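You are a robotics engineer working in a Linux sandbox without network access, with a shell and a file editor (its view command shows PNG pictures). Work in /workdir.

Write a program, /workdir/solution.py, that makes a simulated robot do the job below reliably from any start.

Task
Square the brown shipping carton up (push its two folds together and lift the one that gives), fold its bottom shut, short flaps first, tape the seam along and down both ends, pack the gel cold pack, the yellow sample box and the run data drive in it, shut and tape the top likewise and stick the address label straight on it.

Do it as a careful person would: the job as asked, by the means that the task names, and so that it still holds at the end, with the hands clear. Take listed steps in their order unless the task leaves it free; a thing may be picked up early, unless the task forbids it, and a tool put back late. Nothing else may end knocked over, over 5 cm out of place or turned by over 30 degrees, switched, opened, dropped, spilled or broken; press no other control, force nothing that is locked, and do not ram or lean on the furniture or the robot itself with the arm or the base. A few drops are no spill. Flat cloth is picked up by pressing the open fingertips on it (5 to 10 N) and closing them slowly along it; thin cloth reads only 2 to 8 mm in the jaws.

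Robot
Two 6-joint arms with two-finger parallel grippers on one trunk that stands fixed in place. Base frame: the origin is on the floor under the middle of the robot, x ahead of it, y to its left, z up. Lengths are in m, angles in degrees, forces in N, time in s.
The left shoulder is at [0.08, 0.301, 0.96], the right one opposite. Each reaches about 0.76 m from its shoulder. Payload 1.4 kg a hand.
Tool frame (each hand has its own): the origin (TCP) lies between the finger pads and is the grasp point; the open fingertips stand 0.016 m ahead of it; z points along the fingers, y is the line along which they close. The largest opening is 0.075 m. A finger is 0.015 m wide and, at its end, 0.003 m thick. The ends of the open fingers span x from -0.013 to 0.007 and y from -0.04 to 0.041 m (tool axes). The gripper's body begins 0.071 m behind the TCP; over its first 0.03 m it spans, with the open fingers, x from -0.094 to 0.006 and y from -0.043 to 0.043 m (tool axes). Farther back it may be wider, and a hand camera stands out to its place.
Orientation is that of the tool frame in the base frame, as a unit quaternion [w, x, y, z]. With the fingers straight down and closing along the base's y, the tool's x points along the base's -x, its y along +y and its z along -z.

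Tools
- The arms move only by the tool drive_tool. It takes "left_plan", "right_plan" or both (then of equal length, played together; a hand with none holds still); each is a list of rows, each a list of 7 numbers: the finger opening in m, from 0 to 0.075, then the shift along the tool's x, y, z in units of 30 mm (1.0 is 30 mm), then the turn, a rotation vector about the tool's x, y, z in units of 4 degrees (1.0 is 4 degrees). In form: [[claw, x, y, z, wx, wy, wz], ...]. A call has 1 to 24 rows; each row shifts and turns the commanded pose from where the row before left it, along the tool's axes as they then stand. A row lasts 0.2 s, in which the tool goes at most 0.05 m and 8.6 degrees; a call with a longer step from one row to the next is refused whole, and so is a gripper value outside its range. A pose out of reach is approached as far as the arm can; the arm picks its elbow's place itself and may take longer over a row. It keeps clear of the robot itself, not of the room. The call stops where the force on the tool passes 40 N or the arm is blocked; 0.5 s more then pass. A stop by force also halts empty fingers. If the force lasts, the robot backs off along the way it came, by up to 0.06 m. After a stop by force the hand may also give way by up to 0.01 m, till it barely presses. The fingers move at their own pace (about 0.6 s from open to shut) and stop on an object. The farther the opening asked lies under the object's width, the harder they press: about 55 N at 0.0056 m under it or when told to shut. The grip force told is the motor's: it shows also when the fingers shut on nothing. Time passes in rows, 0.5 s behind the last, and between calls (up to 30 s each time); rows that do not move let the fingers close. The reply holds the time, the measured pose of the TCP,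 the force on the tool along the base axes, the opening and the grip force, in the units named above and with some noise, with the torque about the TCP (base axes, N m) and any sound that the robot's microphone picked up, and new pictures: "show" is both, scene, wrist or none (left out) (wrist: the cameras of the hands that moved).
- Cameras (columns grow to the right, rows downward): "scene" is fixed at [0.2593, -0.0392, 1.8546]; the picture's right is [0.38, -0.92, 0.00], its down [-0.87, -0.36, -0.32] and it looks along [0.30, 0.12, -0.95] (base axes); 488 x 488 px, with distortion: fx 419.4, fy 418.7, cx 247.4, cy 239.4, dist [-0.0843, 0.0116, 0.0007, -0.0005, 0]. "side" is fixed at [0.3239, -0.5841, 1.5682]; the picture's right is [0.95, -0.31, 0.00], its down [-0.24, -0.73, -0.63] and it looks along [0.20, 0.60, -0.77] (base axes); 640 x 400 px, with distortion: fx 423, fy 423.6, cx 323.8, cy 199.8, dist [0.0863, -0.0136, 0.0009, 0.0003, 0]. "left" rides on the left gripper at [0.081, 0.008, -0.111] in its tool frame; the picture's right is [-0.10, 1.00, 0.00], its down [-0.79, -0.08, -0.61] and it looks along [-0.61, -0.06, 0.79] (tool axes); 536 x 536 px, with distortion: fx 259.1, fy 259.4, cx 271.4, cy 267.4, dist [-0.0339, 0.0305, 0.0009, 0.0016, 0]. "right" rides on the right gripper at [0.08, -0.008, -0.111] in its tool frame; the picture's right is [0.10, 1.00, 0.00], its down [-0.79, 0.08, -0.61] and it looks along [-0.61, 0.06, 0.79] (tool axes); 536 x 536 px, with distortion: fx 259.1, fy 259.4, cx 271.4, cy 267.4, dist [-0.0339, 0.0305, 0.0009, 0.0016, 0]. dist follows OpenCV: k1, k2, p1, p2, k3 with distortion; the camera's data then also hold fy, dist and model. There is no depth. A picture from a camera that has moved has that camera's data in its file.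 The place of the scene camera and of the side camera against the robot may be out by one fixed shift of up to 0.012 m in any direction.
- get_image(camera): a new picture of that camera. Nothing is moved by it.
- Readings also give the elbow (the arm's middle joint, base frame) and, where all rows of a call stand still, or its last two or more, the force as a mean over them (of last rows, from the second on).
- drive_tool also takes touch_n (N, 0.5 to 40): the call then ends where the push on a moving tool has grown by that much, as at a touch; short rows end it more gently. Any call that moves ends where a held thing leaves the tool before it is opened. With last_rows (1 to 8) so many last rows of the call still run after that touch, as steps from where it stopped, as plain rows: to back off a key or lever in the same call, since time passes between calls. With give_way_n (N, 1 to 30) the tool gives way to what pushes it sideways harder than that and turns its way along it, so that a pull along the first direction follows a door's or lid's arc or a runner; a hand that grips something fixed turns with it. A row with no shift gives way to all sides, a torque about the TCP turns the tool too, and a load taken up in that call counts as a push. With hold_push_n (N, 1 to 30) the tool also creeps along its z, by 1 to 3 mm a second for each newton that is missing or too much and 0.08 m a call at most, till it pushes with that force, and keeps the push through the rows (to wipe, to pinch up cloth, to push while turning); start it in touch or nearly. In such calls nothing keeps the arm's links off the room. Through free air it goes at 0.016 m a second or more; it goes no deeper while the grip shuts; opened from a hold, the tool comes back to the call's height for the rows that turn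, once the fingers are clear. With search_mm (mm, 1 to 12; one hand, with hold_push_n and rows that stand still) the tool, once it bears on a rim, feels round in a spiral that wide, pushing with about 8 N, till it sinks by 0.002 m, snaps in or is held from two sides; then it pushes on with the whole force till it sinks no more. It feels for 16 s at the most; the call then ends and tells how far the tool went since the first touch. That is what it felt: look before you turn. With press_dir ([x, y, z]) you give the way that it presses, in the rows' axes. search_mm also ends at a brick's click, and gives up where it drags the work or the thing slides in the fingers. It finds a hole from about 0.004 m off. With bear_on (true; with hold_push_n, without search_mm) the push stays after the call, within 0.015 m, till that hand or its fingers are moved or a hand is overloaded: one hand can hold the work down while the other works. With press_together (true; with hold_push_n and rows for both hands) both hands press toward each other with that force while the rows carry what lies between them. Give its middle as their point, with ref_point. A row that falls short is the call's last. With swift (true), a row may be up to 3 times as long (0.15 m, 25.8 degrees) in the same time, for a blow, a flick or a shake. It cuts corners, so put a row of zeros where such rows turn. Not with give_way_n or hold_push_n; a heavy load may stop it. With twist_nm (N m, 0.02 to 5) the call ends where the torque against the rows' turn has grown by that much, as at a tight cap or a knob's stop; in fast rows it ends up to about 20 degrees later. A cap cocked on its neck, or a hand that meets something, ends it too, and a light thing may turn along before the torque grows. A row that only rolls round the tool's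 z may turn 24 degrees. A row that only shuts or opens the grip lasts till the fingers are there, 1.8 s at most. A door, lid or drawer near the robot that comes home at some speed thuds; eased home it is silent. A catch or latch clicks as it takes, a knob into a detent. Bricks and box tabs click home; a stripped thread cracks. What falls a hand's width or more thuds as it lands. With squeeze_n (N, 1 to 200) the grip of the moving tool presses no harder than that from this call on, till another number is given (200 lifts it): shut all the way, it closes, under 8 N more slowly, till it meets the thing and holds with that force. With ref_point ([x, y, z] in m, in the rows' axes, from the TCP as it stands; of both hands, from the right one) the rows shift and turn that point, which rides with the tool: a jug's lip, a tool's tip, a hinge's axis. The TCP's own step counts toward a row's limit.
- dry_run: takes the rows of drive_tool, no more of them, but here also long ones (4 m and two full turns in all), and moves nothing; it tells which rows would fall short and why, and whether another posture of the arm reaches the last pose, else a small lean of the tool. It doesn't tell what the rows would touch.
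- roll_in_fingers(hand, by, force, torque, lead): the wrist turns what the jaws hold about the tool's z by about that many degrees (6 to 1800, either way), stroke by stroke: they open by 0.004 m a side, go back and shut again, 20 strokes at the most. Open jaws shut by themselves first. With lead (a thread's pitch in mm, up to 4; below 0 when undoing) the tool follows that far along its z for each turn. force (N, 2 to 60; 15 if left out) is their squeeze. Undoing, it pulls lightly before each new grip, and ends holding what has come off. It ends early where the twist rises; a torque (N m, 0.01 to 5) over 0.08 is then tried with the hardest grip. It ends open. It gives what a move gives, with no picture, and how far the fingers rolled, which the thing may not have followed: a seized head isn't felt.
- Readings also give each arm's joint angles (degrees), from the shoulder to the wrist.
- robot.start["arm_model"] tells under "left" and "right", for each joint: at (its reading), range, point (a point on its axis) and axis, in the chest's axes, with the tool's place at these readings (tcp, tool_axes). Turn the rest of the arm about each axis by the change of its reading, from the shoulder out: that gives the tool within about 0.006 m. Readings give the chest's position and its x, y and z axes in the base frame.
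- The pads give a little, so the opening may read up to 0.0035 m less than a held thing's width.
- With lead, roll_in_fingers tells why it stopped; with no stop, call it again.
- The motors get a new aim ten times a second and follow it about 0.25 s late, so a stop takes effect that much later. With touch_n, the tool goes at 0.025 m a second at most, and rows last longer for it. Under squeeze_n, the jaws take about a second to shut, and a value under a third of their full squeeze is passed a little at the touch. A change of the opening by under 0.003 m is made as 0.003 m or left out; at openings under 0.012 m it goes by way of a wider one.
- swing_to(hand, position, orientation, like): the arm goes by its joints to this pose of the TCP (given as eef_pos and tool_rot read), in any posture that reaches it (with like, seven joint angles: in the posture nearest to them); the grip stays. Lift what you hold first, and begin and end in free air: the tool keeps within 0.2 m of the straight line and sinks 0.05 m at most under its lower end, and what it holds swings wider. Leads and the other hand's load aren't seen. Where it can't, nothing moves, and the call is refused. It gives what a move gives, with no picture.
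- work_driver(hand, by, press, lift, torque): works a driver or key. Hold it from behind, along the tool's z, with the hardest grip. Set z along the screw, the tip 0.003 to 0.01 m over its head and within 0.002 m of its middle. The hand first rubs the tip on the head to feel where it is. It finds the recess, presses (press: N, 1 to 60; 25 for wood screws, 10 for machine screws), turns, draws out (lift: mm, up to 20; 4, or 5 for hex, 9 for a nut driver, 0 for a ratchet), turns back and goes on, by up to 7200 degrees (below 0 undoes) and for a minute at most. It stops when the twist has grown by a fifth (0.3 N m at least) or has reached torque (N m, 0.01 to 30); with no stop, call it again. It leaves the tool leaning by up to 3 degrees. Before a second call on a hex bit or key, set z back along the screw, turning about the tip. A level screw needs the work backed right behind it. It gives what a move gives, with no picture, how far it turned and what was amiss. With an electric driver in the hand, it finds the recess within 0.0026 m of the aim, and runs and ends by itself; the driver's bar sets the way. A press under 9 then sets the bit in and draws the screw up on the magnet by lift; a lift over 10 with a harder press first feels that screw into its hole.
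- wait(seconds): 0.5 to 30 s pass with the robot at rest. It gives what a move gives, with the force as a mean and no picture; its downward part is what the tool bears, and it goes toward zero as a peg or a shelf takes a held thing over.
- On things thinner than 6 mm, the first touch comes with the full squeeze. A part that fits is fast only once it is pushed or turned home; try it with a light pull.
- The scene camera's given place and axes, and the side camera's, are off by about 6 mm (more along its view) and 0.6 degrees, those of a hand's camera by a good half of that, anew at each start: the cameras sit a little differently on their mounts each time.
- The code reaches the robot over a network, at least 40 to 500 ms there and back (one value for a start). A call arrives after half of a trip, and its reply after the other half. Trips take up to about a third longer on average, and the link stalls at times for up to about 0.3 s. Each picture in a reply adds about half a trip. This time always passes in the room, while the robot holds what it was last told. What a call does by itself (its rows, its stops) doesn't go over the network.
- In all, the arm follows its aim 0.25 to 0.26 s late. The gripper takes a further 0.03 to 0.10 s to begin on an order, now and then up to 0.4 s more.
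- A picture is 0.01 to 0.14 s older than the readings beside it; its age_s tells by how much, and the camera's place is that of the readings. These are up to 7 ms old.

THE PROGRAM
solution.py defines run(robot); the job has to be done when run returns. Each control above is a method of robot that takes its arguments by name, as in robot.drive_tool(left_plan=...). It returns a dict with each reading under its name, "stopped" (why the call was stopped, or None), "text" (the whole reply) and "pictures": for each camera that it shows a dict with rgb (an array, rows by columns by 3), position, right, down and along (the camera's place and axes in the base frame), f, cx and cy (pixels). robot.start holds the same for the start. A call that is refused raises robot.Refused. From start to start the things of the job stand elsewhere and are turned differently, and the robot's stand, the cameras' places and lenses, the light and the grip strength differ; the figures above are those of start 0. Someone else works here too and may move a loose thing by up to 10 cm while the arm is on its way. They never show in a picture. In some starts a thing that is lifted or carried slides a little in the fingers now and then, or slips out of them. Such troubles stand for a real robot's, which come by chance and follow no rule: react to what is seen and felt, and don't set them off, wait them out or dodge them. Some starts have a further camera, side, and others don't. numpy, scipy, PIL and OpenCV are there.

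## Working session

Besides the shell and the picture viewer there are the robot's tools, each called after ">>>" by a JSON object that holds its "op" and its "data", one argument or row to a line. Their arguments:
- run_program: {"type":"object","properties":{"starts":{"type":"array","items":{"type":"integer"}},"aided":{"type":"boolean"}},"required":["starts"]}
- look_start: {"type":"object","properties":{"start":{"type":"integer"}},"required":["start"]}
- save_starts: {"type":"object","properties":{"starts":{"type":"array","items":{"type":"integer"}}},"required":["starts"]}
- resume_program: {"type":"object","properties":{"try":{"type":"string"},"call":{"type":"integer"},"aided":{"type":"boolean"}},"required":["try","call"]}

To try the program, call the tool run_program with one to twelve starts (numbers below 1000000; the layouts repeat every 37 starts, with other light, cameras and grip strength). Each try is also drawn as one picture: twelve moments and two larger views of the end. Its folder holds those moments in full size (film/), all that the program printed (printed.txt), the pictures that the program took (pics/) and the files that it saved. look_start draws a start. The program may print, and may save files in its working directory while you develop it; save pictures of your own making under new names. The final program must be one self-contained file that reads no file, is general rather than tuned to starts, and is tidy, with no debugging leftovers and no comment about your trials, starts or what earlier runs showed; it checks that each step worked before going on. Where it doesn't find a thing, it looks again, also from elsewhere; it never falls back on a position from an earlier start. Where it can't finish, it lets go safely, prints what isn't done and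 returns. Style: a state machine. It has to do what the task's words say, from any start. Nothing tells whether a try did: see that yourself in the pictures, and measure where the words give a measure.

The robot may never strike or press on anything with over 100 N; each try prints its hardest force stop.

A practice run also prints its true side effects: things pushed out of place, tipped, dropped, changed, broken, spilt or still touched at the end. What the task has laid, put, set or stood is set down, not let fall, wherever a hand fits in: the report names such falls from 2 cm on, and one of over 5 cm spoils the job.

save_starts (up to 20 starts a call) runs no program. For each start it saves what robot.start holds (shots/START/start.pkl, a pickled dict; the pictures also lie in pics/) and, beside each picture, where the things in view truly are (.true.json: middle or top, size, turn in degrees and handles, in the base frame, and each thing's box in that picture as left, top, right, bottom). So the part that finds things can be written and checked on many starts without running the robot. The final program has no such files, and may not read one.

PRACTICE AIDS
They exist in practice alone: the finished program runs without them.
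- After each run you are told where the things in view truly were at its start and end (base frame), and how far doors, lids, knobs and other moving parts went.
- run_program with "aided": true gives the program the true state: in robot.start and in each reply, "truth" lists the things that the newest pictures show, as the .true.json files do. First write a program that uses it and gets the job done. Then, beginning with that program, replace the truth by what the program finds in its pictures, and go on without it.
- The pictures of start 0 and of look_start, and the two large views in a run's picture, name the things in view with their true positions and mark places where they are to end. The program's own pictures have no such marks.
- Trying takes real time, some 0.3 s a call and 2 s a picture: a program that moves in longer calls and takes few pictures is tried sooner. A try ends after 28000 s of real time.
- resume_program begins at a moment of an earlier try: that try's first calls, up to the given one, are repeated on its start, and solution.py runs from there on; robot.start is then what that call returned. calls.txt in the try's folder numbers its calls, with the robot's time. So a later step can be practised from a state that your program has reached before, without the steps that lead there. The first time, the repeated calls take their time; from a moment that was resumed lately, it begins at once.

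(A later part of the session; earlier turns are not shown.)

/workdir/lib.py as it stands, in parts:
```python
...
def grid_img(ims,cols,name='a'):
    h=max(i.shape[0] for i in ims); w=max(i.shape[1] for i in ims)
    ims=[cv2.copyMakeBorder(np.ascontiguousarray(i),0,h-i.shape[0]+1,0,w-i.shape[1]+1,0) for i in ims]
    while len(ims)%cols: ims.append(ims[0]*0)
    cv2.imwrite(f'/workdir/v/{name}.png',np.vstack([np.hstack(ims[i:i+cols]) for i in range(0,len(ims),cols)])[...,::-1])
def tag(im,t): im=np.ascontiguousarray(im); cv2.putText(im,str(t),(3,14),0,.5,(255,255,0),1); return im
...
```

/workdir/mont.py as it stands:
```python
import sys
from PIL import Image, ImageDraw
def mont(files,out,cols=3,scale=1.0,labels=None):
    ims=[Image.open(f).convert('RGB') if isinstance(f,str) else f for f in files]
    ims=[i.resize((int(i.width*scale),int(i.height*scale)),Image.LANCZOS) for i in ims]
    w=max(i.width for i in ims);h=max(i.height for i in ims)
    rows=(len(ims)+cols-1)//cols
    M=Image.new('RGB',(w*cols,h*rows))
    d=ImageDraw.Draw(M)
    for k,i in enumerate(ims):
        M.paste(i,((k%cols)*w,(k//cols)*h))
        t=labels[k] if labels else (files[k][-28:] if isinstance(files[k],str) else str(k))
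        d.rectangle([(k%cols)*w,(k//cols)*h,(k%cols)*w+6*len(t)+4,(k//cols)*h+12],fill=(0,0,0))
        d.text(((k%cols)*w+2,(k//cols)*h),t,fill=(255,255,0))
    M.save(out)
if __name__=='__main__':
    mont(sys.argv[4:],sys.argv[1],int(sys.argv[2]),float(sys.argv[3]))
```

View /workdir/runs/123_start303/film.png

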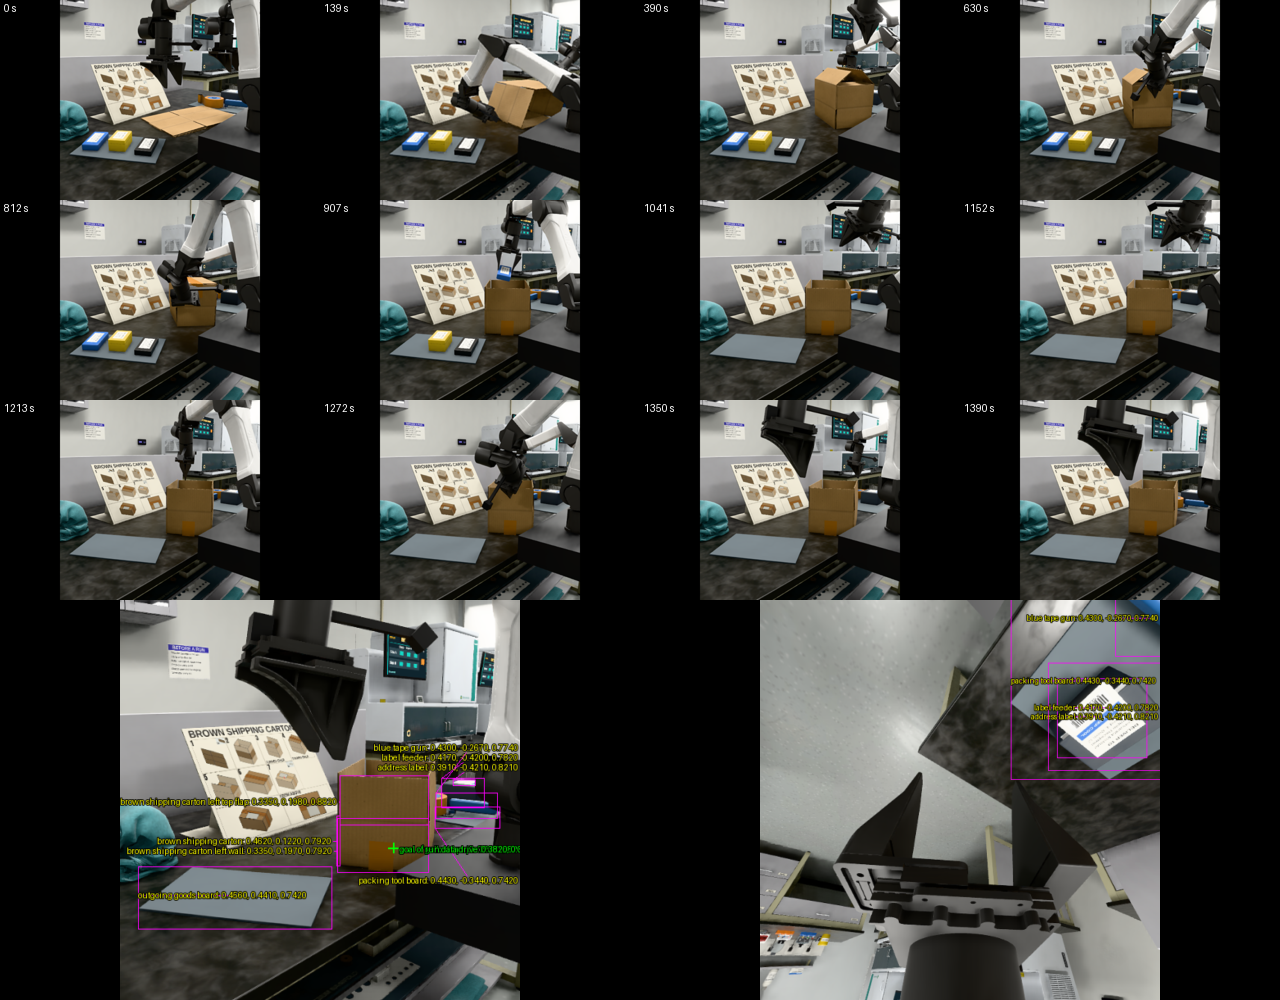

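View /workdir/runs/123_start300/film.png

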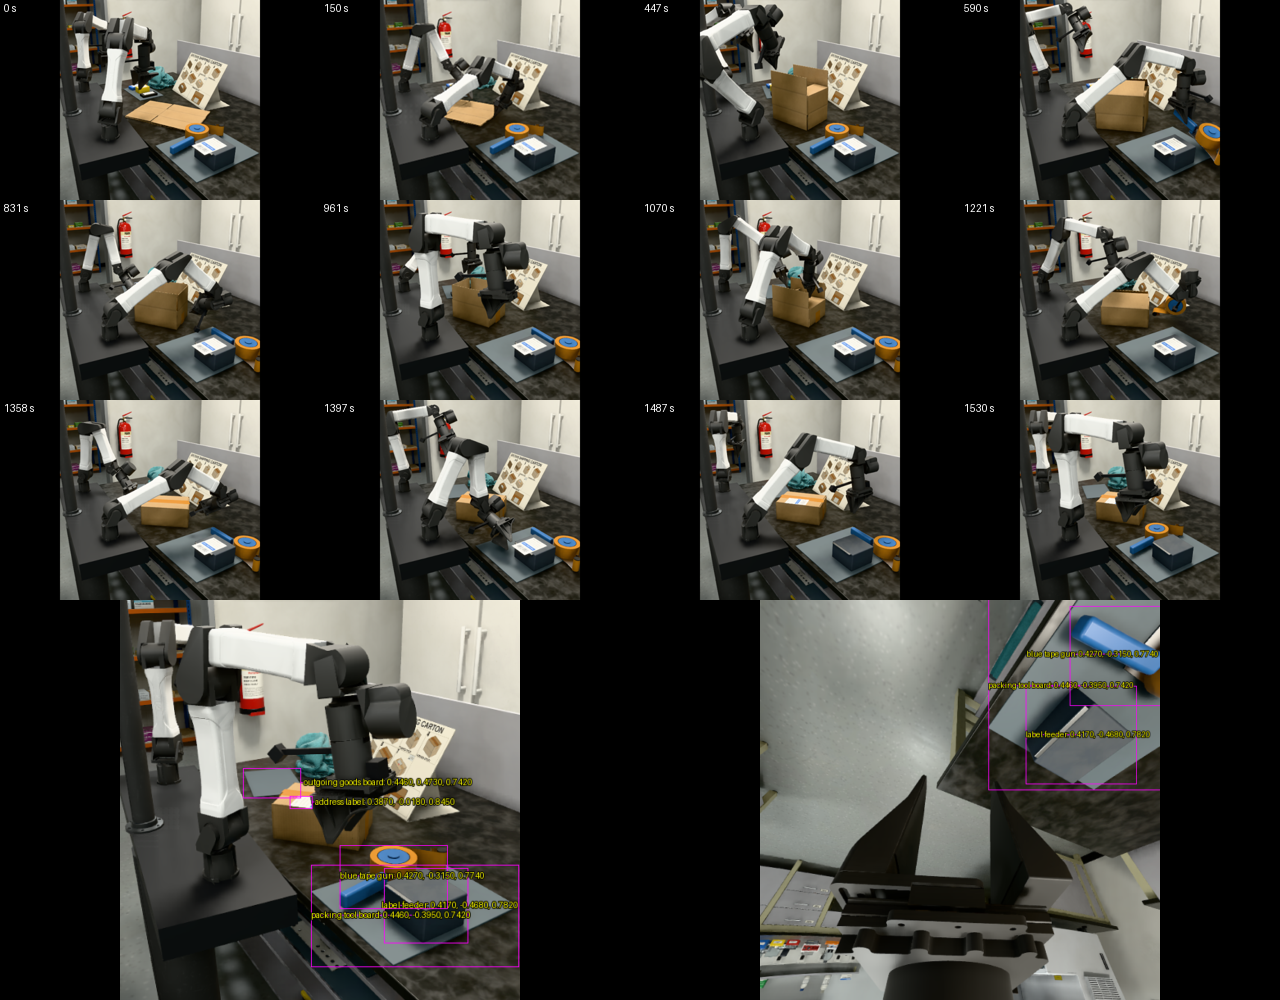

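```bash
cd /workdir; sed -n 1,190p src/packer.py; python3 mont.py v/a.png 6 0.6 $(ls runs/123_start303/pics/*_left.png | tail -30)
```

```text
class Packer:
    """Packs with the left hand: the two flat things on each other at the far wall, the yellow box at the near one."""

    LOWER, UPPER, BESIDE = (0.034, -0.002), (0.034, 0.013), (-0.034, 0.002)
    FLOOR = 0.007 - Upright.HEIGHT
    OPEN_TIPS = np.array([(x, y, 0.016) for x in (-0.013, 0.007) for y in (-0.04, 0.04)])
    GRASPS = grid(range(-60, 61, 10), range(-10, 11, 5), (0, 180))
    ENTRIES = grid((90, -90), range(-15, 16, 5), range(-12, 13, 4), range(-30, 31, 15), (-15, 0, 15))

    def __init__(self, bench):
        self.bench, self.arms, self.room = bench, bench.arms, bench.room
        self.packed, self.tops = [], {}
        self.entries = {up: np.array([rz(turn) @ rx(tilt + more_tilt * up ** 2) @ aim(0, pitch + more_pitch * up ** 2)
                                      for turn, pitch, tilt, more_pitch, more_tilt in self.ENTRIES]) for up in (1, 0.75, 0.5, 0.25, 0)}

    def plan_pick(self, name):
        """Rating, the tool pose to grip a thing in, and the frame that the thing takes between the jaws.
        The taller a thing, the less it may be gripped aslant, or it won't lie down flat in the carton."""
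        F, (pitch, tilt, roll) = self.bench.places[name], self.GRASPS.T
        R = np.array([rx(t) @ aim(0, p, r) for p, t, r in self.GRASPS])
        height = BOARD + 0.004 + np.maximum(GOODS[name].size[2] - 0.002, -(self.OPEN_TIPS @ R.transpose(0, 2, 1))[..., 2].min(1))
        T = F @ poses(np.outer(height, UP), R)
        value = rate(self.room, "left", [T, pose(0.07 * UP) @ T], 0.075, touch=("table", "goods board"), skip=(name,))
        i = np.argmax(3 * np.minimum(value, 0.4) - np.abs(pitch) / 80 - np.abs(tilt) / 20 - np.abs(ik_rows("left", T)[0][:, 5]) / 2000)
        rating = min(value[i] - abs(tilt[i]) / 50, 1.5 - abs(pitch[i]) * GOODS[name].size[2])
        return rating, T[i], F @ pose(height[i] * UP, rx(tilt[i])) @ pose(-height[i] * UP)

    def plan_place(self, box, seat, height, upward=-UP):
        """Rating and the hand's way down to a height over a seat; upward is the held thing's top in the tool frame."""
        end, top = vec(*seat, self.FLOOR + height), vec(seat[0] / 2, seat[1], 0.2)
        stacks = [box.frame @ poses(end + (top - end) * up, R) for up, R in self.entries.items()]
        value = rate(self.room.empty_handed(), "left", stacks, 0.066, [box.blocks()] * 5, touch=("table",))
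        slant = np.degrees(np.arccos(np.clip(self.entries[0][:, 2] @ upward, -1, 1)))
        i = np.argmax(np.minimum(value, 0.5) - slant / 80 - np.abs(self.ENTRIES[:, 3:]).sum(1) / 500)
        return value[i], [stack[i] for stack in stacks]

    def plan_shift(self, box, seat):
        """Rating, and the poses of the shut fingers on a packed thing at either end of the gap between the short flaps."""
        x, pitches = 0.94 * seat[0], {"left": (0, -8, 8), "right": (20, 12, 22)}
        ends = both(lambda side: np.array([box.frame @ tip_at((x, 0.0145 + 0.01 * SIGN[side] - pitch / 1150, -0.004), aim(-90, pitch))
                                           for pitch in pitches[side]]))
        value = rate(self.room, "left", [pose(z * UP) @ T for T in ends.values() for z in (0, 0.15)], 0.0, skip=("carton",))
        return value.max(), both(lambda side: ends[side][value.argmax()])

    def rating(self, box):
        return min(3.5 * self.plan_place(box, self.LOWER, 0.026)[0], 3.5 * self.plan_place(box, self.BESIDE, 0.042)[0],
                   1.5 * self.plan_shift(box, self.UPPER)[0])

    def contents(self):
        """What is in the carton, with anything that slipped out of the fingers over it."""
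        for name in GOODS:
            place = inv(self.bench.carton.frame) @ self.bench.places[name]
            if name not in self.packed and (np.abs(place[:2, 3]) < (0.06, 0.09)).all():
                self.packed.append(name)
                self.room.drop(name)
        return self.packed

    def see_tops(self):
        """From over the open carton, see where the two things lie that reach up into the swing of the short flaps."""
        upper, B = [name for name in self.packed if name != "yellow sample box"][-1], self.bench.carton.frame
        self.arms.go({"left": self.plan_place(self.bench.carton, self.UPPER, 0.044)[1][0]})
        views = self.bench.eyes.look("left")
        for name, (x, y), top in ((upper, self.UPPER, 0.049), ("yellow sample box", self.BESIDE, 0.047)):
            half_hidden = self.bench.things[name]._replace(foot=top - GOODS[name].size[2], ground="card", least=0.4)
            F = find(views, half_hidden, spot(B @ pose((1.06 * x, y / 2, 0), rz(90))), vec(0.015, 0.03, 10))
            self.tops[name] = vec(x, y / 2 if F is None else (inv(B) @ F)[1, 3])
            log('upper', name, F is not None, self.tops[name]) #D

    def jutting(self, side):
        """How far the goods reach from the middle toward one end, and which of them does."""
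        return max((GOODS[name].size[0] / 2 + SIGN[side] * y, name) for name, (_, y) in self.tops.items())

    def shift(self, side, allowed):
        """Slide a thing away from one end: the upper one is too long for both short flaps to be bent past it where it lies."""
        arms, (jut, name) = self.arms, self.jutting(side)
        value, ends = self.plan_shift(self.bench.carton, self.tops[name])
        needs(value, "make room for a flap")
        stroke = np.clip(jut - allowed + 0.007, 0.01, 0.023)
        self.tops[name][1] -= SIGN[side] * stroke
        start, end = ends[side], blend(ends[side], ends[other_side(side)], stroke / 0.023)
        force = 1.5 * unit((end - start)[:3, 3]) - 3 * UP
        self.bench.stand_aside("right")
        arms.claw["left"] = 0.0
        self.bench.approach({"left": moved(start, 0.15 * UP)})
        arms.settle({"left": moved(start, 0.1 * UP)})
        arms.move({"left": [start, (start, -3 * UP)]}, 0.012)
        self.told(name) #D
        arms.move({"left": [(start, force), (end, force)]}, 0.008)
        self.told(name) #D
        arms.move({"left": [end, moved(end, 0.15 * UP)]})

    def fetch(self):
        """Take the next thing that is within reach; if none is, draw the nearest one closer."""
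        name = max((name for name in GOODS if name not in self.packed), key=lambda name: min(self.plan_pick(name)[0], 0.2))
        F = self.bench.sight(name, "left")
        if self.bench.things[name].upended():
            self.drag(name, -self.facing(name), 0.06)
        elif self.plan_pick(name)[0] > 0.15:
            self.pick(name)
        else:
            self.drag(name, unit(vec(0.06, 0.3, TABLE) - F[:3, 3]), 0.09)

    def facing(self, name):
        """The way in which the label of an upended thing looks."""
        F, item, votes = self.bench.places[name], self.bench.things[name], 0
        length, width, height = item.size
        near = [self.bench.look_at(F[:3, 3], ["left"], 0.35, swerve, 45)[0] for swerve in (50, -50)]
        for view in near + self.bench.overview_of(name):
            slant = unit((inv(F) @ view.T)[:3, 3])[1]
            face = F @ pose((0, np.sign(slant) * width / 2, BOARD + height / 2), rx(90))
            bare, seen = showing([view], item.colour, apply(face, around(plate(0.4 * length, 0.4 * height, 0))))
            votes += slant * (0.45 - bare) @ seen
            log('facing', view.name, slant, bare.mean(), seen.mean()) #D
        return np.sign(votes) * F[:3, 1]

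    def drag(self, name, way, length):
        """Draw the top of a thing along under the fingertips: one that lies flat slides, an upended one tips over."""
        arms, room, F = self.arms, self.room.empty_handed(), self.bench.places[name]
        top = apply(F, (0, 0, BOARD + self.bench.things[name].size[2]))
        start, end = (Touch(top + (0.008 + along) * way, UP) for along in (0, length))
        room.drop(name)
        R, value, _ = candidates(room, "left", [start.off(0.04), start, end], arms.at("left")[:3, :3], end_on)
        needs(value[0], "take the " + name)
        arms.claw["left"] = 0.0
        self.bench.approach({"left": start.off(0.04).pose(R[0])}, name)
        arms.settle({"left": start.off(0.02).pose(R[0])})
        arms.move({"left": [start.pose(R[0]), start.pressed(R[0], 5), *((touch.pose(R[0]), 3 * way - 5 * UP) for touch in (start, end)),
                            end.pose(R[0]), end.off(0.04).pose(R[0])]}, 0.009)
        self.bench.note(name, moved(F, length * way))

    def pick(self, name):
        arms, (_, T, F), (length, width, height) = self.arms, self.plan_pick(name), GOODS[name].size
        arms.claw["left"] = 0.075
        self.bench.approach({"left": moved(T, 0.07 * UP)}, name)
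        arms.settle({"left": moved(T, 0.045 * UP)})
        arms.settle({"left": T})
        arms.grip("left", 0.0, squeeze_n=12)
        arms.hold(0.5)
        log('pick', name, _, (inv(F) @ T)[:3, 2], 'width', arms.width('left')) #D
        if abs(arms.width("left") - width) > 0.007:
            arms.grip("left", 0.075, squeeze_n=200)
            raise Again("the %s wasn't gripped" % name)
        middle = vec(0, 0, BOARD + height / 2)
        self.bench.take_up("left", name, inv(T) @ F, [(x * length, 0, middle[2], 0.03) for x in (-0.3, 0, 0.3)], 1.0, middle)
        arms.move({"left": moved(T, 0.07 * UP)}, 0.012)

    def place(self):
        arms, (name, held) = self.arms, self.bench.held["left"]
        under = sum(GOODS[other].size[2] for other in self.packed if "yellow sample box" not in (name, other))
        seat = self.BESIDE if name == "yellow sample box" else self.UPPER if under else self.LOWER
        value, path = self.plan_place(self.bench.carton, seat, under + inv(held)[2, 3] - BOARD, held[:3, 2])
        needs(value, "pack the carton")
        self.bench.approach({"left": path[0]})
        arms.settle({"left": path[0]})
        arms.move({"left": path[1:3]}, 0.015)
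        arms.settle({"left": path[3]})
        arms.move({"left": [path[4], (path[4], -2 * UP)]}, 0.008)
        self.bench.peek('down'); self.told(name) #D
        self.bench.let_go("left", 0.068)
        self.packed.append(name)
        arms.move({"left": path[3::-1]})
        self.told(name) #D

    def put_back(self):
        if "left" in self.bench.held:
            name, held = self.bench.held["left"]
            T = self.bench.places[name] @ inv(held)
            self.arms.go({"left": moved(T, 0.07 * UP)})
            self.arms.move({"left": T}, 0.012)
            self.bench.let_go("left", 0.075)
            self.arms.move({"left": moved(T, 0.07 * UP)})


class Labeller:
    """Lifts the label off its feeder by a corner and sticks it on the near long flap, along the seam."""

    OPTIONS = grid((-75, -62, -88, -50, 62, 50, 75), (68, 60, 52))
    PINCHES = np.array([pose((-0.047, -0.028 * np.sign(yaw), 0), aim(yaw, pitch, 90 * np.sign(yaw))) for yaw, pitch in OPTIONS])
    DABS = ((0.025, 0), (-0.035, 0.018), (-0.035, -0.018), (0.035, -0.018), (0.035, 0.018), (0, 0))

    def __init__(self, bench):
        self.bench, self.arms, self.room = bench, bench.arms, bench.room
        self.pinch = None

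    @staticmethod
    def back(T, by, up=0.0):
        """Tool poses drawn back level, against the way that the fingers point."""
        T, way = T.copy(), T[..., :2, 2]
```

View /workdir/v/a.png

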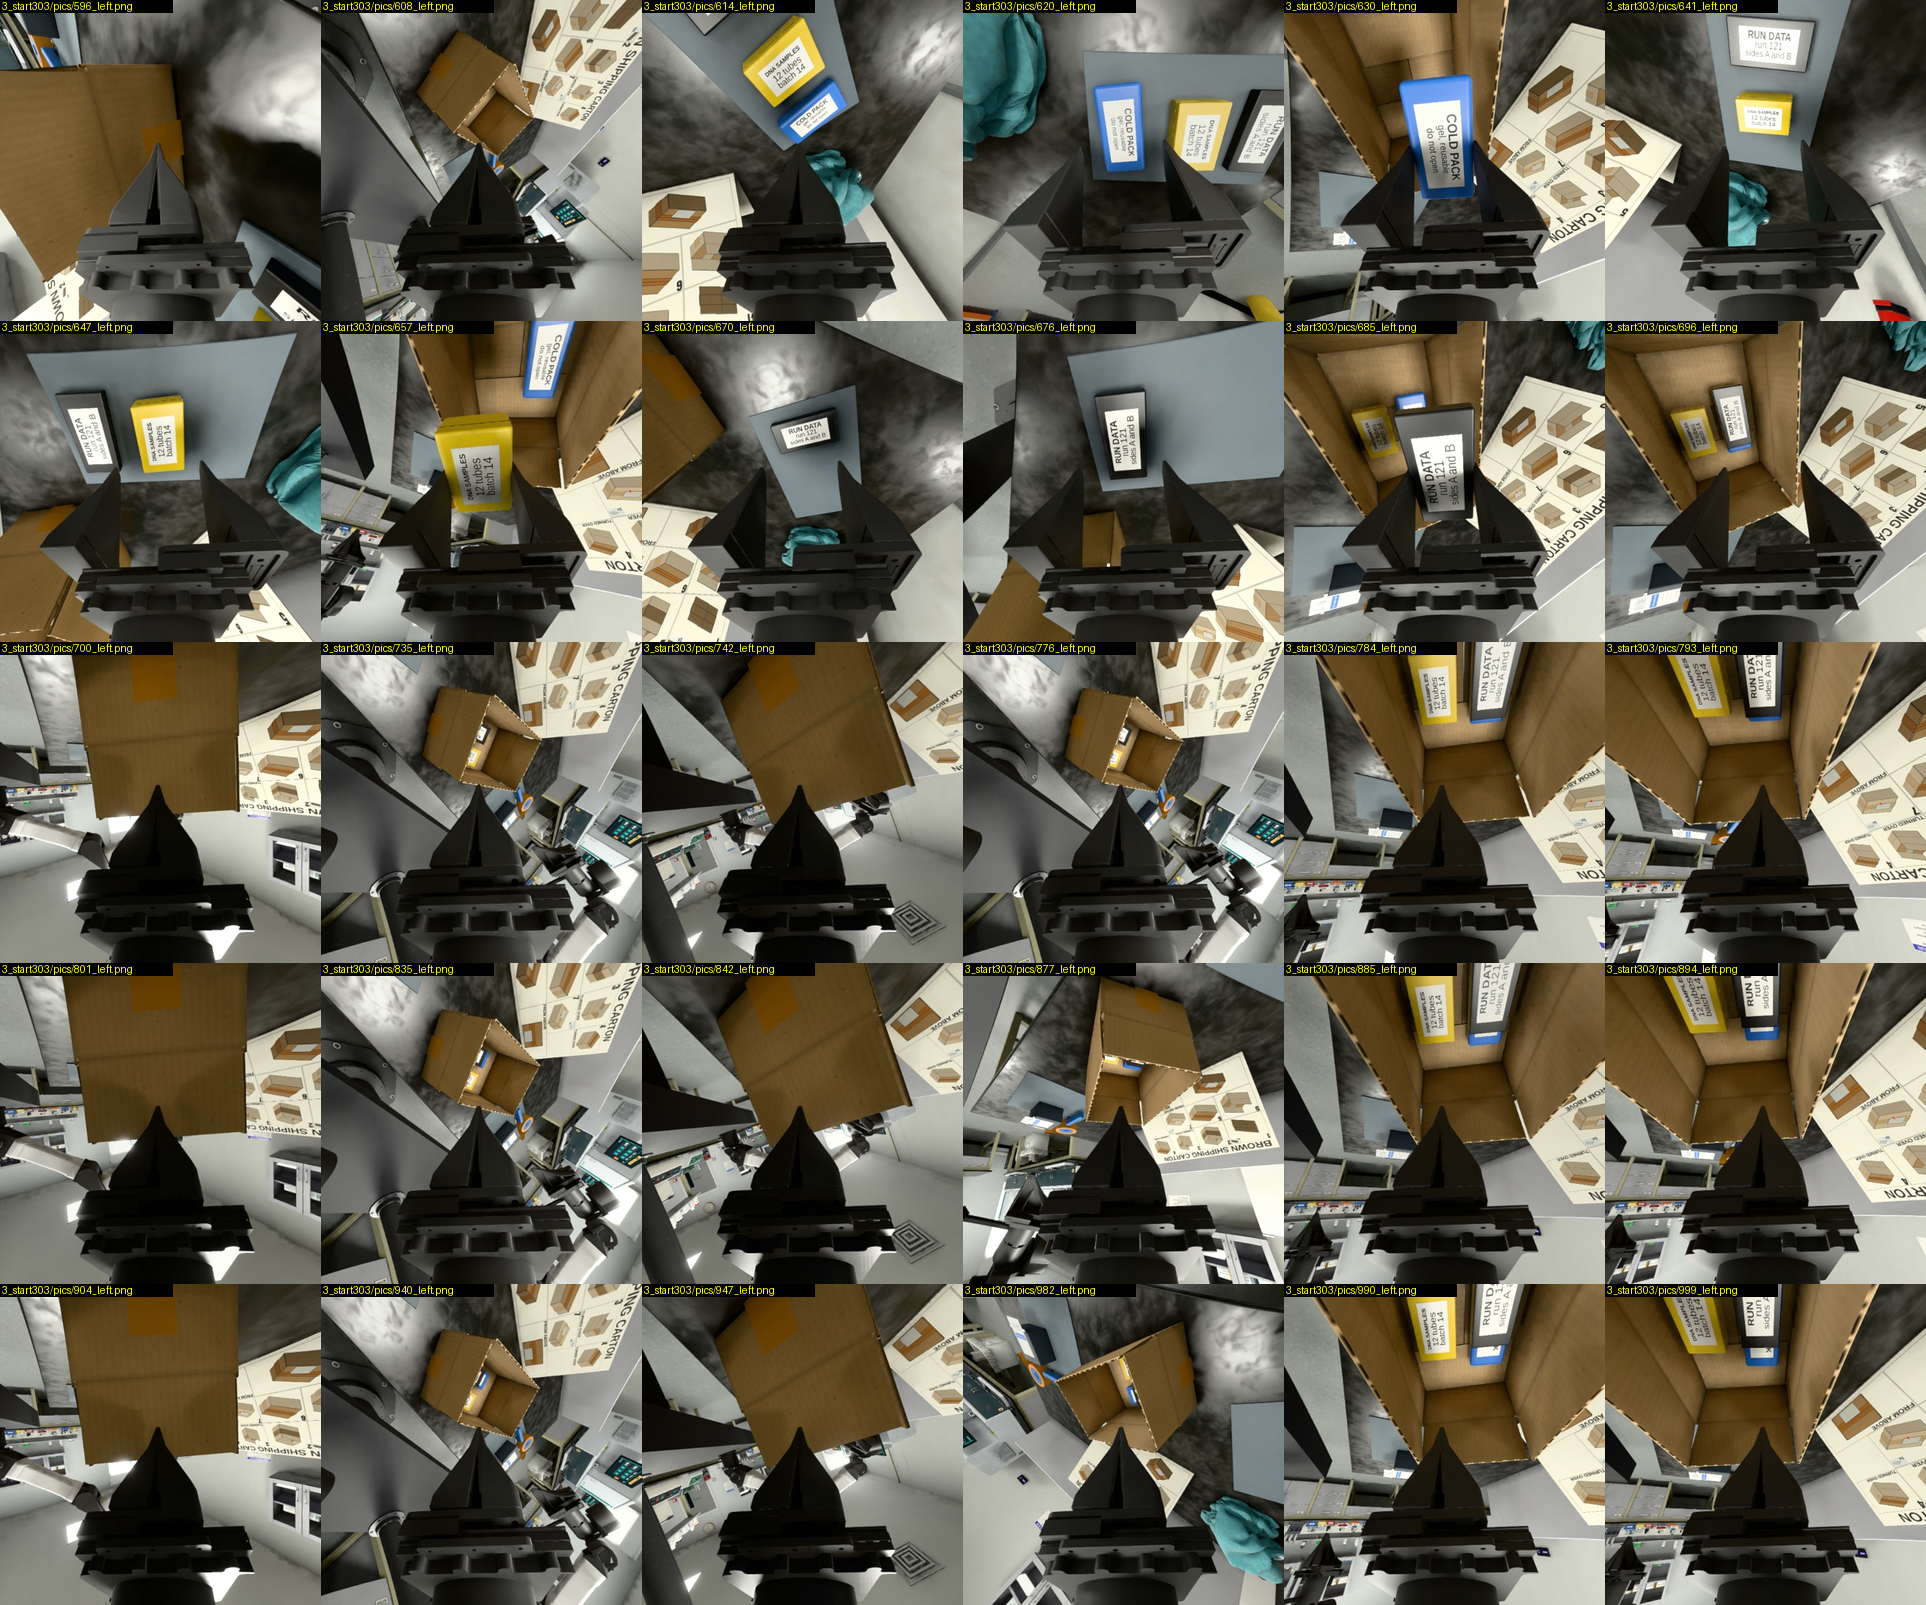

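```bash
cd /workdir; P=runs/123_start303/pics; ls $P | grep png | awk -F_ '$1>=600 && $1<=850' | tr '\n' ' '; python3 mont.py v/a.png 4 0.8 $P/699_side.png $P/701_right.png $P/738_side.png $P/736_right.png $P/741_side.png $P/743_right.png $P/779_side.png $P/777_right.png; sed -n 655,700p runs/123_start303/calls.txt | tr '\n' ';'
```

```text
608_left.png 609_right.png 610_scene.png 611_side.png 614_left.png 615_scene.png 616_side.png 618_scene.png 619_side.png 620_left.png 628_scene.png 629_side.png 630_left.png 641_left.png 642_scene.png 643_side.png 645_scene.png 646_side.png 647_left.png 655_scene.png 656_side.png 657_left.png 670_left.png 671_scene.png 672_side.png 674_scene.png 675_side.png 676_left.png 683_scene.png 684_side.png 685_left.png 696_left.png 698_scene.png 699_side.png 700_left.png 701_right.png 735_left.png 736_right.png 737_scene.png 738_side.png 740_scene.png 741_side.png 742_left.png 743_right.png 776_left.png 777_right.png 778_scene.png 779_side.png 782_scene.png 783_side.png 784_left.png 791_scene.png 792_side.png 793_left.png 799_scene.png 800_side.png 801_left.png 802_right.png 835_left.png 836_right.png 837_scene.png 838_side.png 840_scene.png 841_side.png 842_left.png 843_right.png 655 995.8 s drive_tool;656 996.9 s drive_tool;657 997.1 s get_image;658 1002.3 s drive_tool;659 1002.5 s get_image;660 1002.7 s get_image;661 1003.0 s get_image;662 1003.3 s get_image;663 1004.3 s drive_tool;664 1005.2 s drive_tool;665 1006.6 s drive_tool;666 1007.7 s drive_tool;667 1008.8 s drive_tool;668 1009.9 s drive_tool;669 1011.0 s drive_tool;670 1011.9 s drive_tool;671 1012.9 s drive_tool;672 1013.8 s drive_tool;673 1014.7 s drive_tool;674 1015.9 s drive_tool;675 1016.8 s drive_tool;676 1017.7 s drive_tool;677 1018.7 s drive_tool;678 1019.6 s drive_tool;679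 1020.5 s drive_tool;680 1021.4 s drive_tool;681 1022.3 s drive_tool;682 1023.2 s drive_tool;683 1024.1 s drive_tool;684 1025.0 s drive_tool;685 1025.9 s drive_tool;686 1026.8 s drive_tool;687 1027.7 s drive_tool;688 1028.6 s drive_tool;689 1029.5 s drive_tool;690 1030.3 s drive_tool;691 1031.5 s drive_tool;692 1032.3 s drive_tool;693 1034.5 s wait;694 1037.2 s drive_tool;695 1040.2 s drive_tool;696 1040.4 s get_image;697 1040.7 s get_image;698 1040.9 s get_image;699 1041.2 s get_image;700 1044.4 s drive_tool;
```

View /workdir/v/a.png

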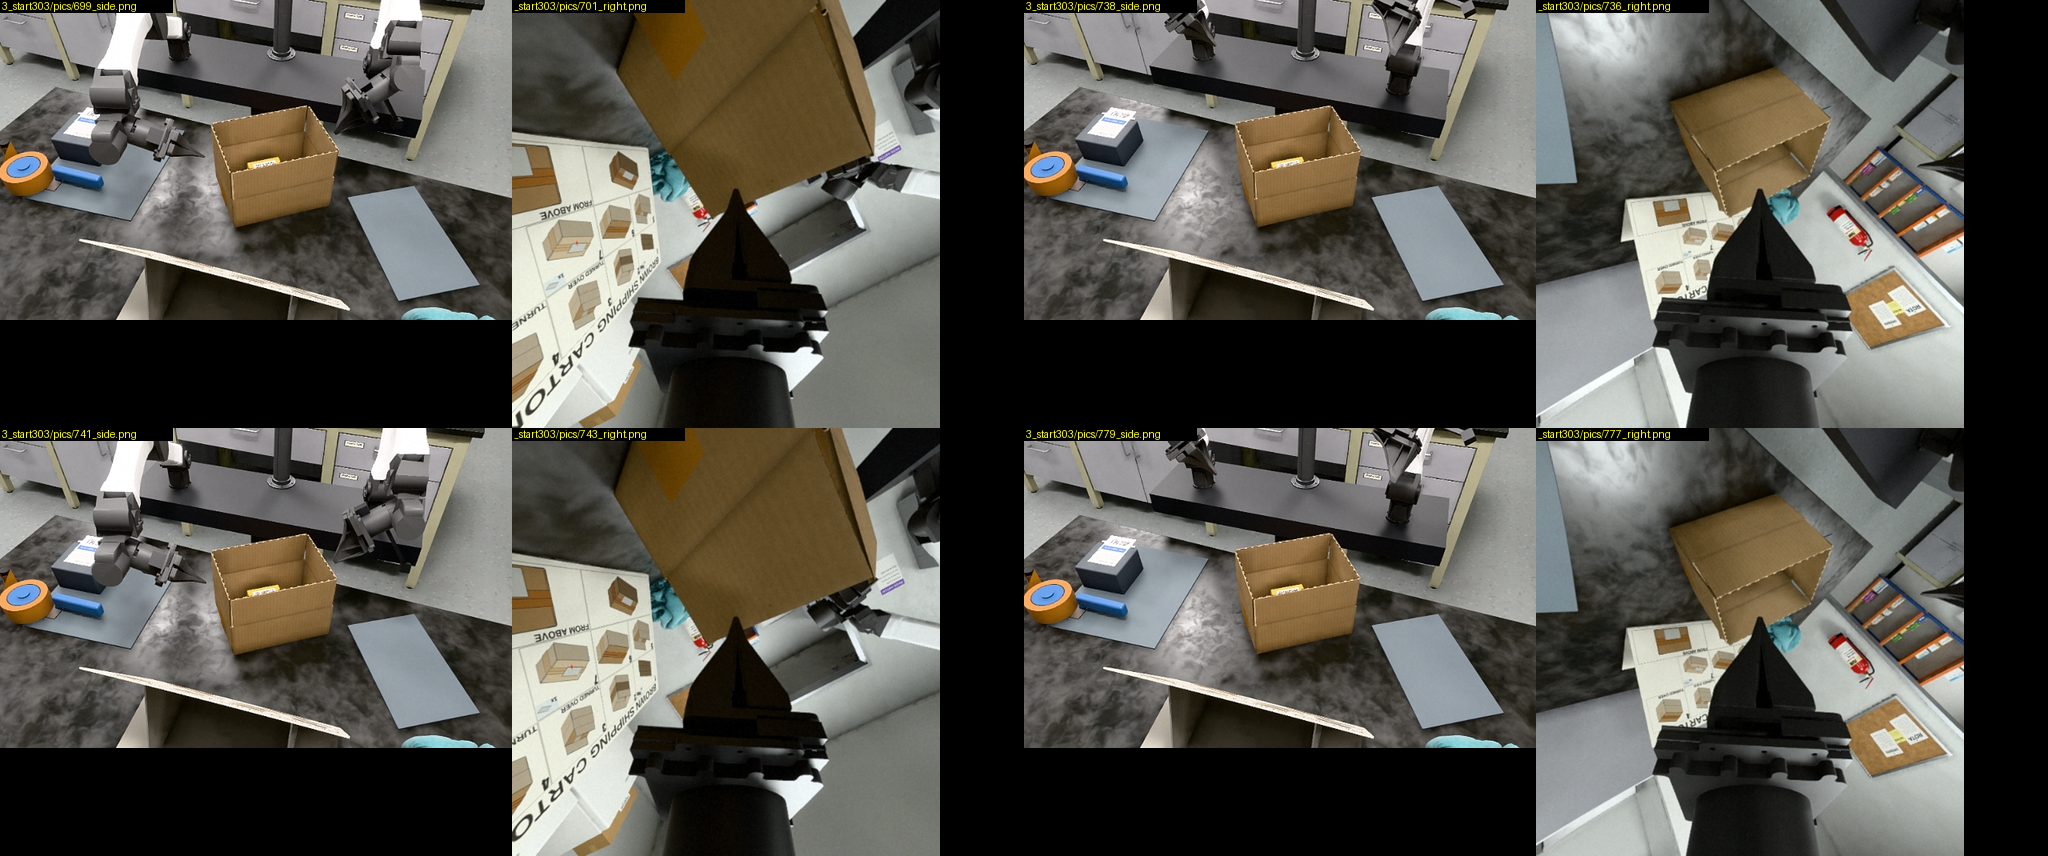

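```bash
cd /workdir; cat > t.py <<'E'
from lib import *
P='runs/123_start303/pics/'
ims=[]
for n,box in (('611_side',(240,110,440,300)),('643_side',(240,110,440,300)),('672_side',(240,110,440,300)),('699_side',(240,110,440,300)),('738_side',(240,110,440,300)),('609_right',(140,60,400,300)),('736_right',(140,60,400,300)),('735_left',(140,60,400,300)),('784_left',(80,60,440,340)),('630_left',(0,0,420,330)),('657_left',(100,0,520,330)),('696_left',(60,0,480,330))):
    im=cv2.imread(P+n+'.png')[...,::-1][box[1]:box[3],box[0]:box[2]]; k=480/im.shape[1]; ims.append(tag(cv2.resize(im,None,fx=k,fy=k,interpolation=cv2.INTER_CUBIC),n))
grid_img(ims,4)
E
./p t.py; cat src/carton.py src/touch.py
```

```text
FLAP, TOP, END = 0.085, 0.0525, 0.124
SHORT, LONG = {"left": 1, "right": 3}, {"left": 0, "right": 2}

# Where tape has to lie on each face of the standing carton: from, to, and the face's normal.
TAPED = {"seam": ((0, -0.115, TOP), (0, 0.115, TOP), UP)}
TAPED.update({side + " end": ((0, y * END, TOP - 0.016), (0, y * END, TOP - 0.045), (0, y, 0)) for side, y in SIGN.items()})


def hinge(k):
    """Frame of an upper flap's crease (x outward, z up): k counts the walls round, the even ones being long."""
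    return pose((0, 0, 0), rz(90 * k)) @ pose((0.122, 0, 0.047) if k % 2 else (0.087, 0, 0.0505))


def on_wall(k, height, along=0.0):
    """A point on the outside of a wall of the standing carton, and the wall's normal."""
    H = hinge(k)
    return apply(H, (0.002, along, height - H[2, 3])), H[:3, 0]


def on_flap(k, angle, radius):
    F = hinge(k) @ pose((0, 0, 0), ry(-angle))
    return apply(F, (0.002, 0, radius)), F[:3, 0]


class Carton(namedtuple("Carton", "spot angles")):
    """The carton in one of its shapes: where it is (x, y, heading) and the angles of its creases."""

    HEIGHT = 0.0

    @property
    def frame(self):
        return moved(on_table(self.spot), self.HEIGHT * UP)

    def blocks(self, frame=None):
        frame = self.frame if frame is None else frame
        return [(frame @ T, size) for T, size in self.sheets()]

    def polygons(self, inset=0.0):
        corners = np.array([(1, -1, -1), (1, 1, -1), (1, 1, 1), (1, -1, 1)])
        return np.array([apply(T, corners * (np.array(size) / 2 - inset)) for T, size in self.blocks()])

    def touch(self, point, normal, turn=np.eye(3)):
        return Touch(apply(self.frame, point), self.frame[:3, :3] @ normal, self.blocks(), turn)


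class Tube(Carton):
    """Lying on its front wall, under whose middle the frame is; its one angle is 0 when flat and 90 when square."""

    def sheets(self):
        lean = 0.172 * vec(0, -cos(self.angles[0]), sin(self.angles[0]))
        ring = vec(0, 0, 0.002) + np.outer((-1, 1, 1, -1), (0, 0.121, 0)) + np.outer((0, 0, 1, 1), lean)
        return [(pose((a + b) / 2, axes(b - a, np.cross(b - a, (1, 0, 0)))), (0.004, 0.27, np.linalg.norm(b - a)))
                for a, b in zip(ring, np.roll(ring, -1, 0))]


class Upright(Carton):
    """Standing on its shut bottom. The frame is amid the walls, y along the seam; the angles are the upper flaps'."""

    HEIGHT, LEGS = 0.0525, 0.0

    def flaps(self, walls):
        return np.take(self.angles, list(walls.values()))

    def is_loose(self):
        """Whether no flap keeps the walls square yet."""
        return self.LEGS > 0 and max(self.angles) < 20

    def sheets(self):
        sheets = []
        for k, angle in enumerate(self.angles):
            width, height = 0.176 if k % 2 else 0.246, 0.101 + self.LEGS
            sheets.append((hinge(k) @ pose((0, 0, -height / 2)), (0.004, width, height)))
            sheets.append((hinge(k) @ pose(ry(-angle) @ UP * FLAP / 2, ry(-angle)), (0.004, width - 0.01, FLAP)))
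        return sheets


class Inverted(Upright):
    """Standing bottom up on its open top flaps."""

    HEIGHT, LEGS = 0.1355, FLAP


class Toppled(Inverted):
    """Lying on a long wall, its shut bottom toward the robot."""

    HEIGHT, FACING = 0.089, -1

    @property
    def frame(self):
        return super().frame @ pose((self.FACING * FLAP / 2, 0, 0), ry(90 * self.FACING))


class ToppledAway(Toppled):
    FACING = 1


def card_marks(carton):
    return [("card", around(carton._replace(spot=np.zeros(3)).polygons(0.008), 3) - TABLE * UP)]


def card_beyond(views, carton, other):
    """The share of card in those parts of the pictures that another shape of the carton would fill besides."""
    seen = np.concatenate([view.like("card")[view.cover(other.polygons(0.008)) & ~view.cover(carton.polygons()) & view.clear]
                           for view in views])
    return seen.sum() / (len(seen) + 30)


def shows_tape(views, carton, face="seam"):
    """Whether a stripe that is redder than the card runs along the seam of the shut carton, or down one of its ends.
    None if no picture shows that face."""
    (start, end, normal), shares = TAPED[face], []
    points = apply(carton.frame, np.linspace(start, end, 20) + np.outer((-0.05, -0.008, 0.008, 0.05), (1, 0, 0))[:, None])
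    for view in views:
        uv, seen = view.project(points)
        if seen.all(0).sum() > 11 and unit(apply(inv(carton.frame), view.T[:3, 3]) - start) @ normal > 0.15:
            red, green, _ = cv2.GaussianBlur(view.rgb + 10.0, (0, 0), 1.5)[view.index(uv[:, seen.all(0)])].T
            redness = np.array([np.log(red / green) / 0.025, (red - green) / green.mean(1, keepdims=True) / 0.06])
            shares.append((redness[..., 1:3] - redness[..., ::3] > 1).all((0, 2)).mean())
    shows_tape.last = np.round(shares, 2) #D
    return max(shares) > 0.82 if shares else None


def find_carton(views, guess, span=None):
    """A guess at the carton fitted to the pictures, and the share of its outline that they bear out."""
    def shaped(x):
        return guess._replace(spot=x[:3], angles=x[3:-1])

    def scene(x):
        F, askew = shaped(x).frame, np.eye(4)
        askew[1, 0] = x[-1] * (guess.HEIGHT > 0)
        polygons = apply(F @ askew @ inv(F), shaped(x).polygons())
        return [(view, view.T, "card", polygons) for view in views]

    start = guess.spot if span is None else search(views, card_marks(guess), guess.spot, span, (0.025, 12))[0]
    x, _, share = fit_edges(scene, np.r_[start, guess.angles, 0], [0.02, 0.02, 8, *[8] * len(guess.angles), 0.05], (28, 16, 9, 5, 4))
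    find_carton.askew = x[-1] #D
    return shaped(x), share


TIP_CORNERS = np.array([(x, y, 0.016) for x in (-0.009, 0.006) for y in (-0.003, 0.003)])
ATTITUDES = np.array([aim(yaw, pitch) @ rz(roll) for pitch in range(0, 101, 10)
                      for yaw in np.arange(-180, 180, 12 / max(sin(pitch), 1 / 30)) for roll in range(0, 360, 20)])


def poses(points, R):
    T = np.tile(np.eye(4), (len(R), 1, 1))
    T[:, :3, :3], T[:, :3, 3] = R, points
    return T


def touching(R, point, normal):
    """Tool poses, one for each orientation, that have the foremost corner of the shut fingers on a surface."""
    corners = TIP_CORNERS @ R.transpose(0, 2, 1)
    depth = -corners @ normal
    weight = np.exp((depth - depth.max(1, keepdims=True)) / 0.001)
    return poses(point - (corners * weight[..., None]).sum(1) / weight.sum(1, keepdims=True), R)


class Touch:
    """A place for the fingertips on a surface, with the carton's blocks then and how the hand has turned by then."""

    def __init__(self, point, normal, blocks=None, turn=np.eye(3)):
        self.point, self.normal, self.blocks, self.turn = point, unit(normal), blocks, turn

    def off(self, gap):
        return Touch(self.point + gap * self.normal, self.normal, self.blocks, self.turn)

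    def poses(self, R):
        return touching(self.turn @ R, self.point, self.normal)

    def pose(self, R):
        return self.poses(R[None])[0]

    def pressed(self, R, push, lift=0.0):
        return self.pose(R), lift * UP - push * self.normal


def rate(room, side, stacks, opening, blocks=None, others=None, touch=("carton",), skip=()):
    """For each candidate, how well the arm takes all of its poses: 1 with ample reach and room, below 0 not at all."""
    kept = room.blocks
    solved = [ik_rows(side, T) for T in stacks]
    value = np.min([margin for _, margin in solved], 0) / 15
    for i, (Q, _) in enumerate(solved):
        alive = value > min(0.0, value.max() - 0.3)
        if blocks and blocks[i]:
            room.swap("carton", blocks[i])
        gap = room.clearance(side, Q[alive], opening, others[i] if others else None, skip, touch)
        value[alive] = np.minimum(value[alive], gap / 0.02)
        value[~alive] -= 1
    room.blocks = kept
    return np.minimum(value, 1)


def anyhow(x, y, z):
    return z > -0.1


def to_the_last(x, y, z):
    """At the last touch the slanting backs of the fingers are still clear of the surface."""
    return (z > -0.1) & (z[-1] > np.maximum(-x[-1], 0) + 0.22)


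def end_on(x, y, z):
    """The soft ends of the fingers bear: they take card along, but creep under a lasting load."""
    return (z > 0.7) & (np.abs(y) < 0.2)


def cornered(x, y, z):
    """A hard corner of a finger bears: it has less friction, but doesn't creep."""
    return (np.abs(y) > 0.9 * z) & (np.abs(y) < 1.38 * z) & (np.abs(x) > 0.2)


def cornered_at_first(x, y, z):
    return cornered(x[:3], y[:3], z[:3]).all(0) & (z > 0.1)


def candidates(room, side, touches, now, manner, others=None):
    """The orientations in which the shut fingers best follow these touches, best first, with ratings and likings."""
    facing = np.array([-t.normal @ t.turn @ ATTITUDES for t in touches])
    usable = manner(*facing.transpose(2, 0, 1)).all(0)
    R, square = ATTITUDES[usable], facing[:, usable, 2].min(0)
    value = rate(room, side, [t.poses(R) for t in touches], 0.0, [t.blocks for t in touches], others, ("carton", "table"))
    liking = 0.6 * np.minimum(square, 0.7) + 0.05 * np.einsum("nij,ij->n", R, now)
    order = np.argsort(-value - liking)
    kept = np.r_[order[:16], order[16:80:4], order[80:272:12]]
    return R[kept], value[kept], liking[kept]


def attitudes(arms, touches, manner=anyhow):
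    """An orientation for each hand, with the two arms clear of each other, and their rating."""
    R, value, liking = zip(*(candidates(arms.room, side, touches[side], arms.at(side)[:3, :3], manner) for side in SIDES))
    value = np.minimum.outer(*value)
    for pair in zip(*(touches[side] for side in SIDES)):
        (a, a_radii), (b, b_radii) = (shy(arms.room.balls(side, ik_rows(side, touch.poses(some))[0], 0.0))
                                      for side, touch, some in zip(SIDES, pair, R))
        gaps = apart((np.repeat(a, len(b), 0), a_radii), (np.tile(b, (len(a), 1, 1)), b_radii))
        value = np.minimum(value, gaps.reshape(value.shape) / 0.02)
    i, j = np.unravel_index(np.argmax(1.5 * value + np.add.outer(*liking)), value.shape)
    return {"left": R[0][i], "right": R[1][j]}, value[i, j]


def best_spot(spots, limits, costs, rating, patience=45):
    """The spot whose rating less its cost is highest, and that rating. Ratings take time; each is capped by its limit."""
    bounds, rated = np.minimum(limits, 0.8), {}
    for _ in range(patience):
        i = np.argmax(bounds - costs)
        if i in rated:
            break
        value = rating(spots[i])
        rated[i] = min(value, limits[i])
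        bounds = np.minimum(bounds, max(value, -1) + np.linalg.norm((spots - spots[i]) / (0.04, 0.03, 10), axis=1))
    i = max(rated, key=lambda i: min(rated[i], 0.8) - costs[i])
    return spots[i], rated[i]


def grid(*ranges):
    return np.stack(np.meshgrid(*ranges), -1).reshape(-1, len(ranges)).astype(float)
```

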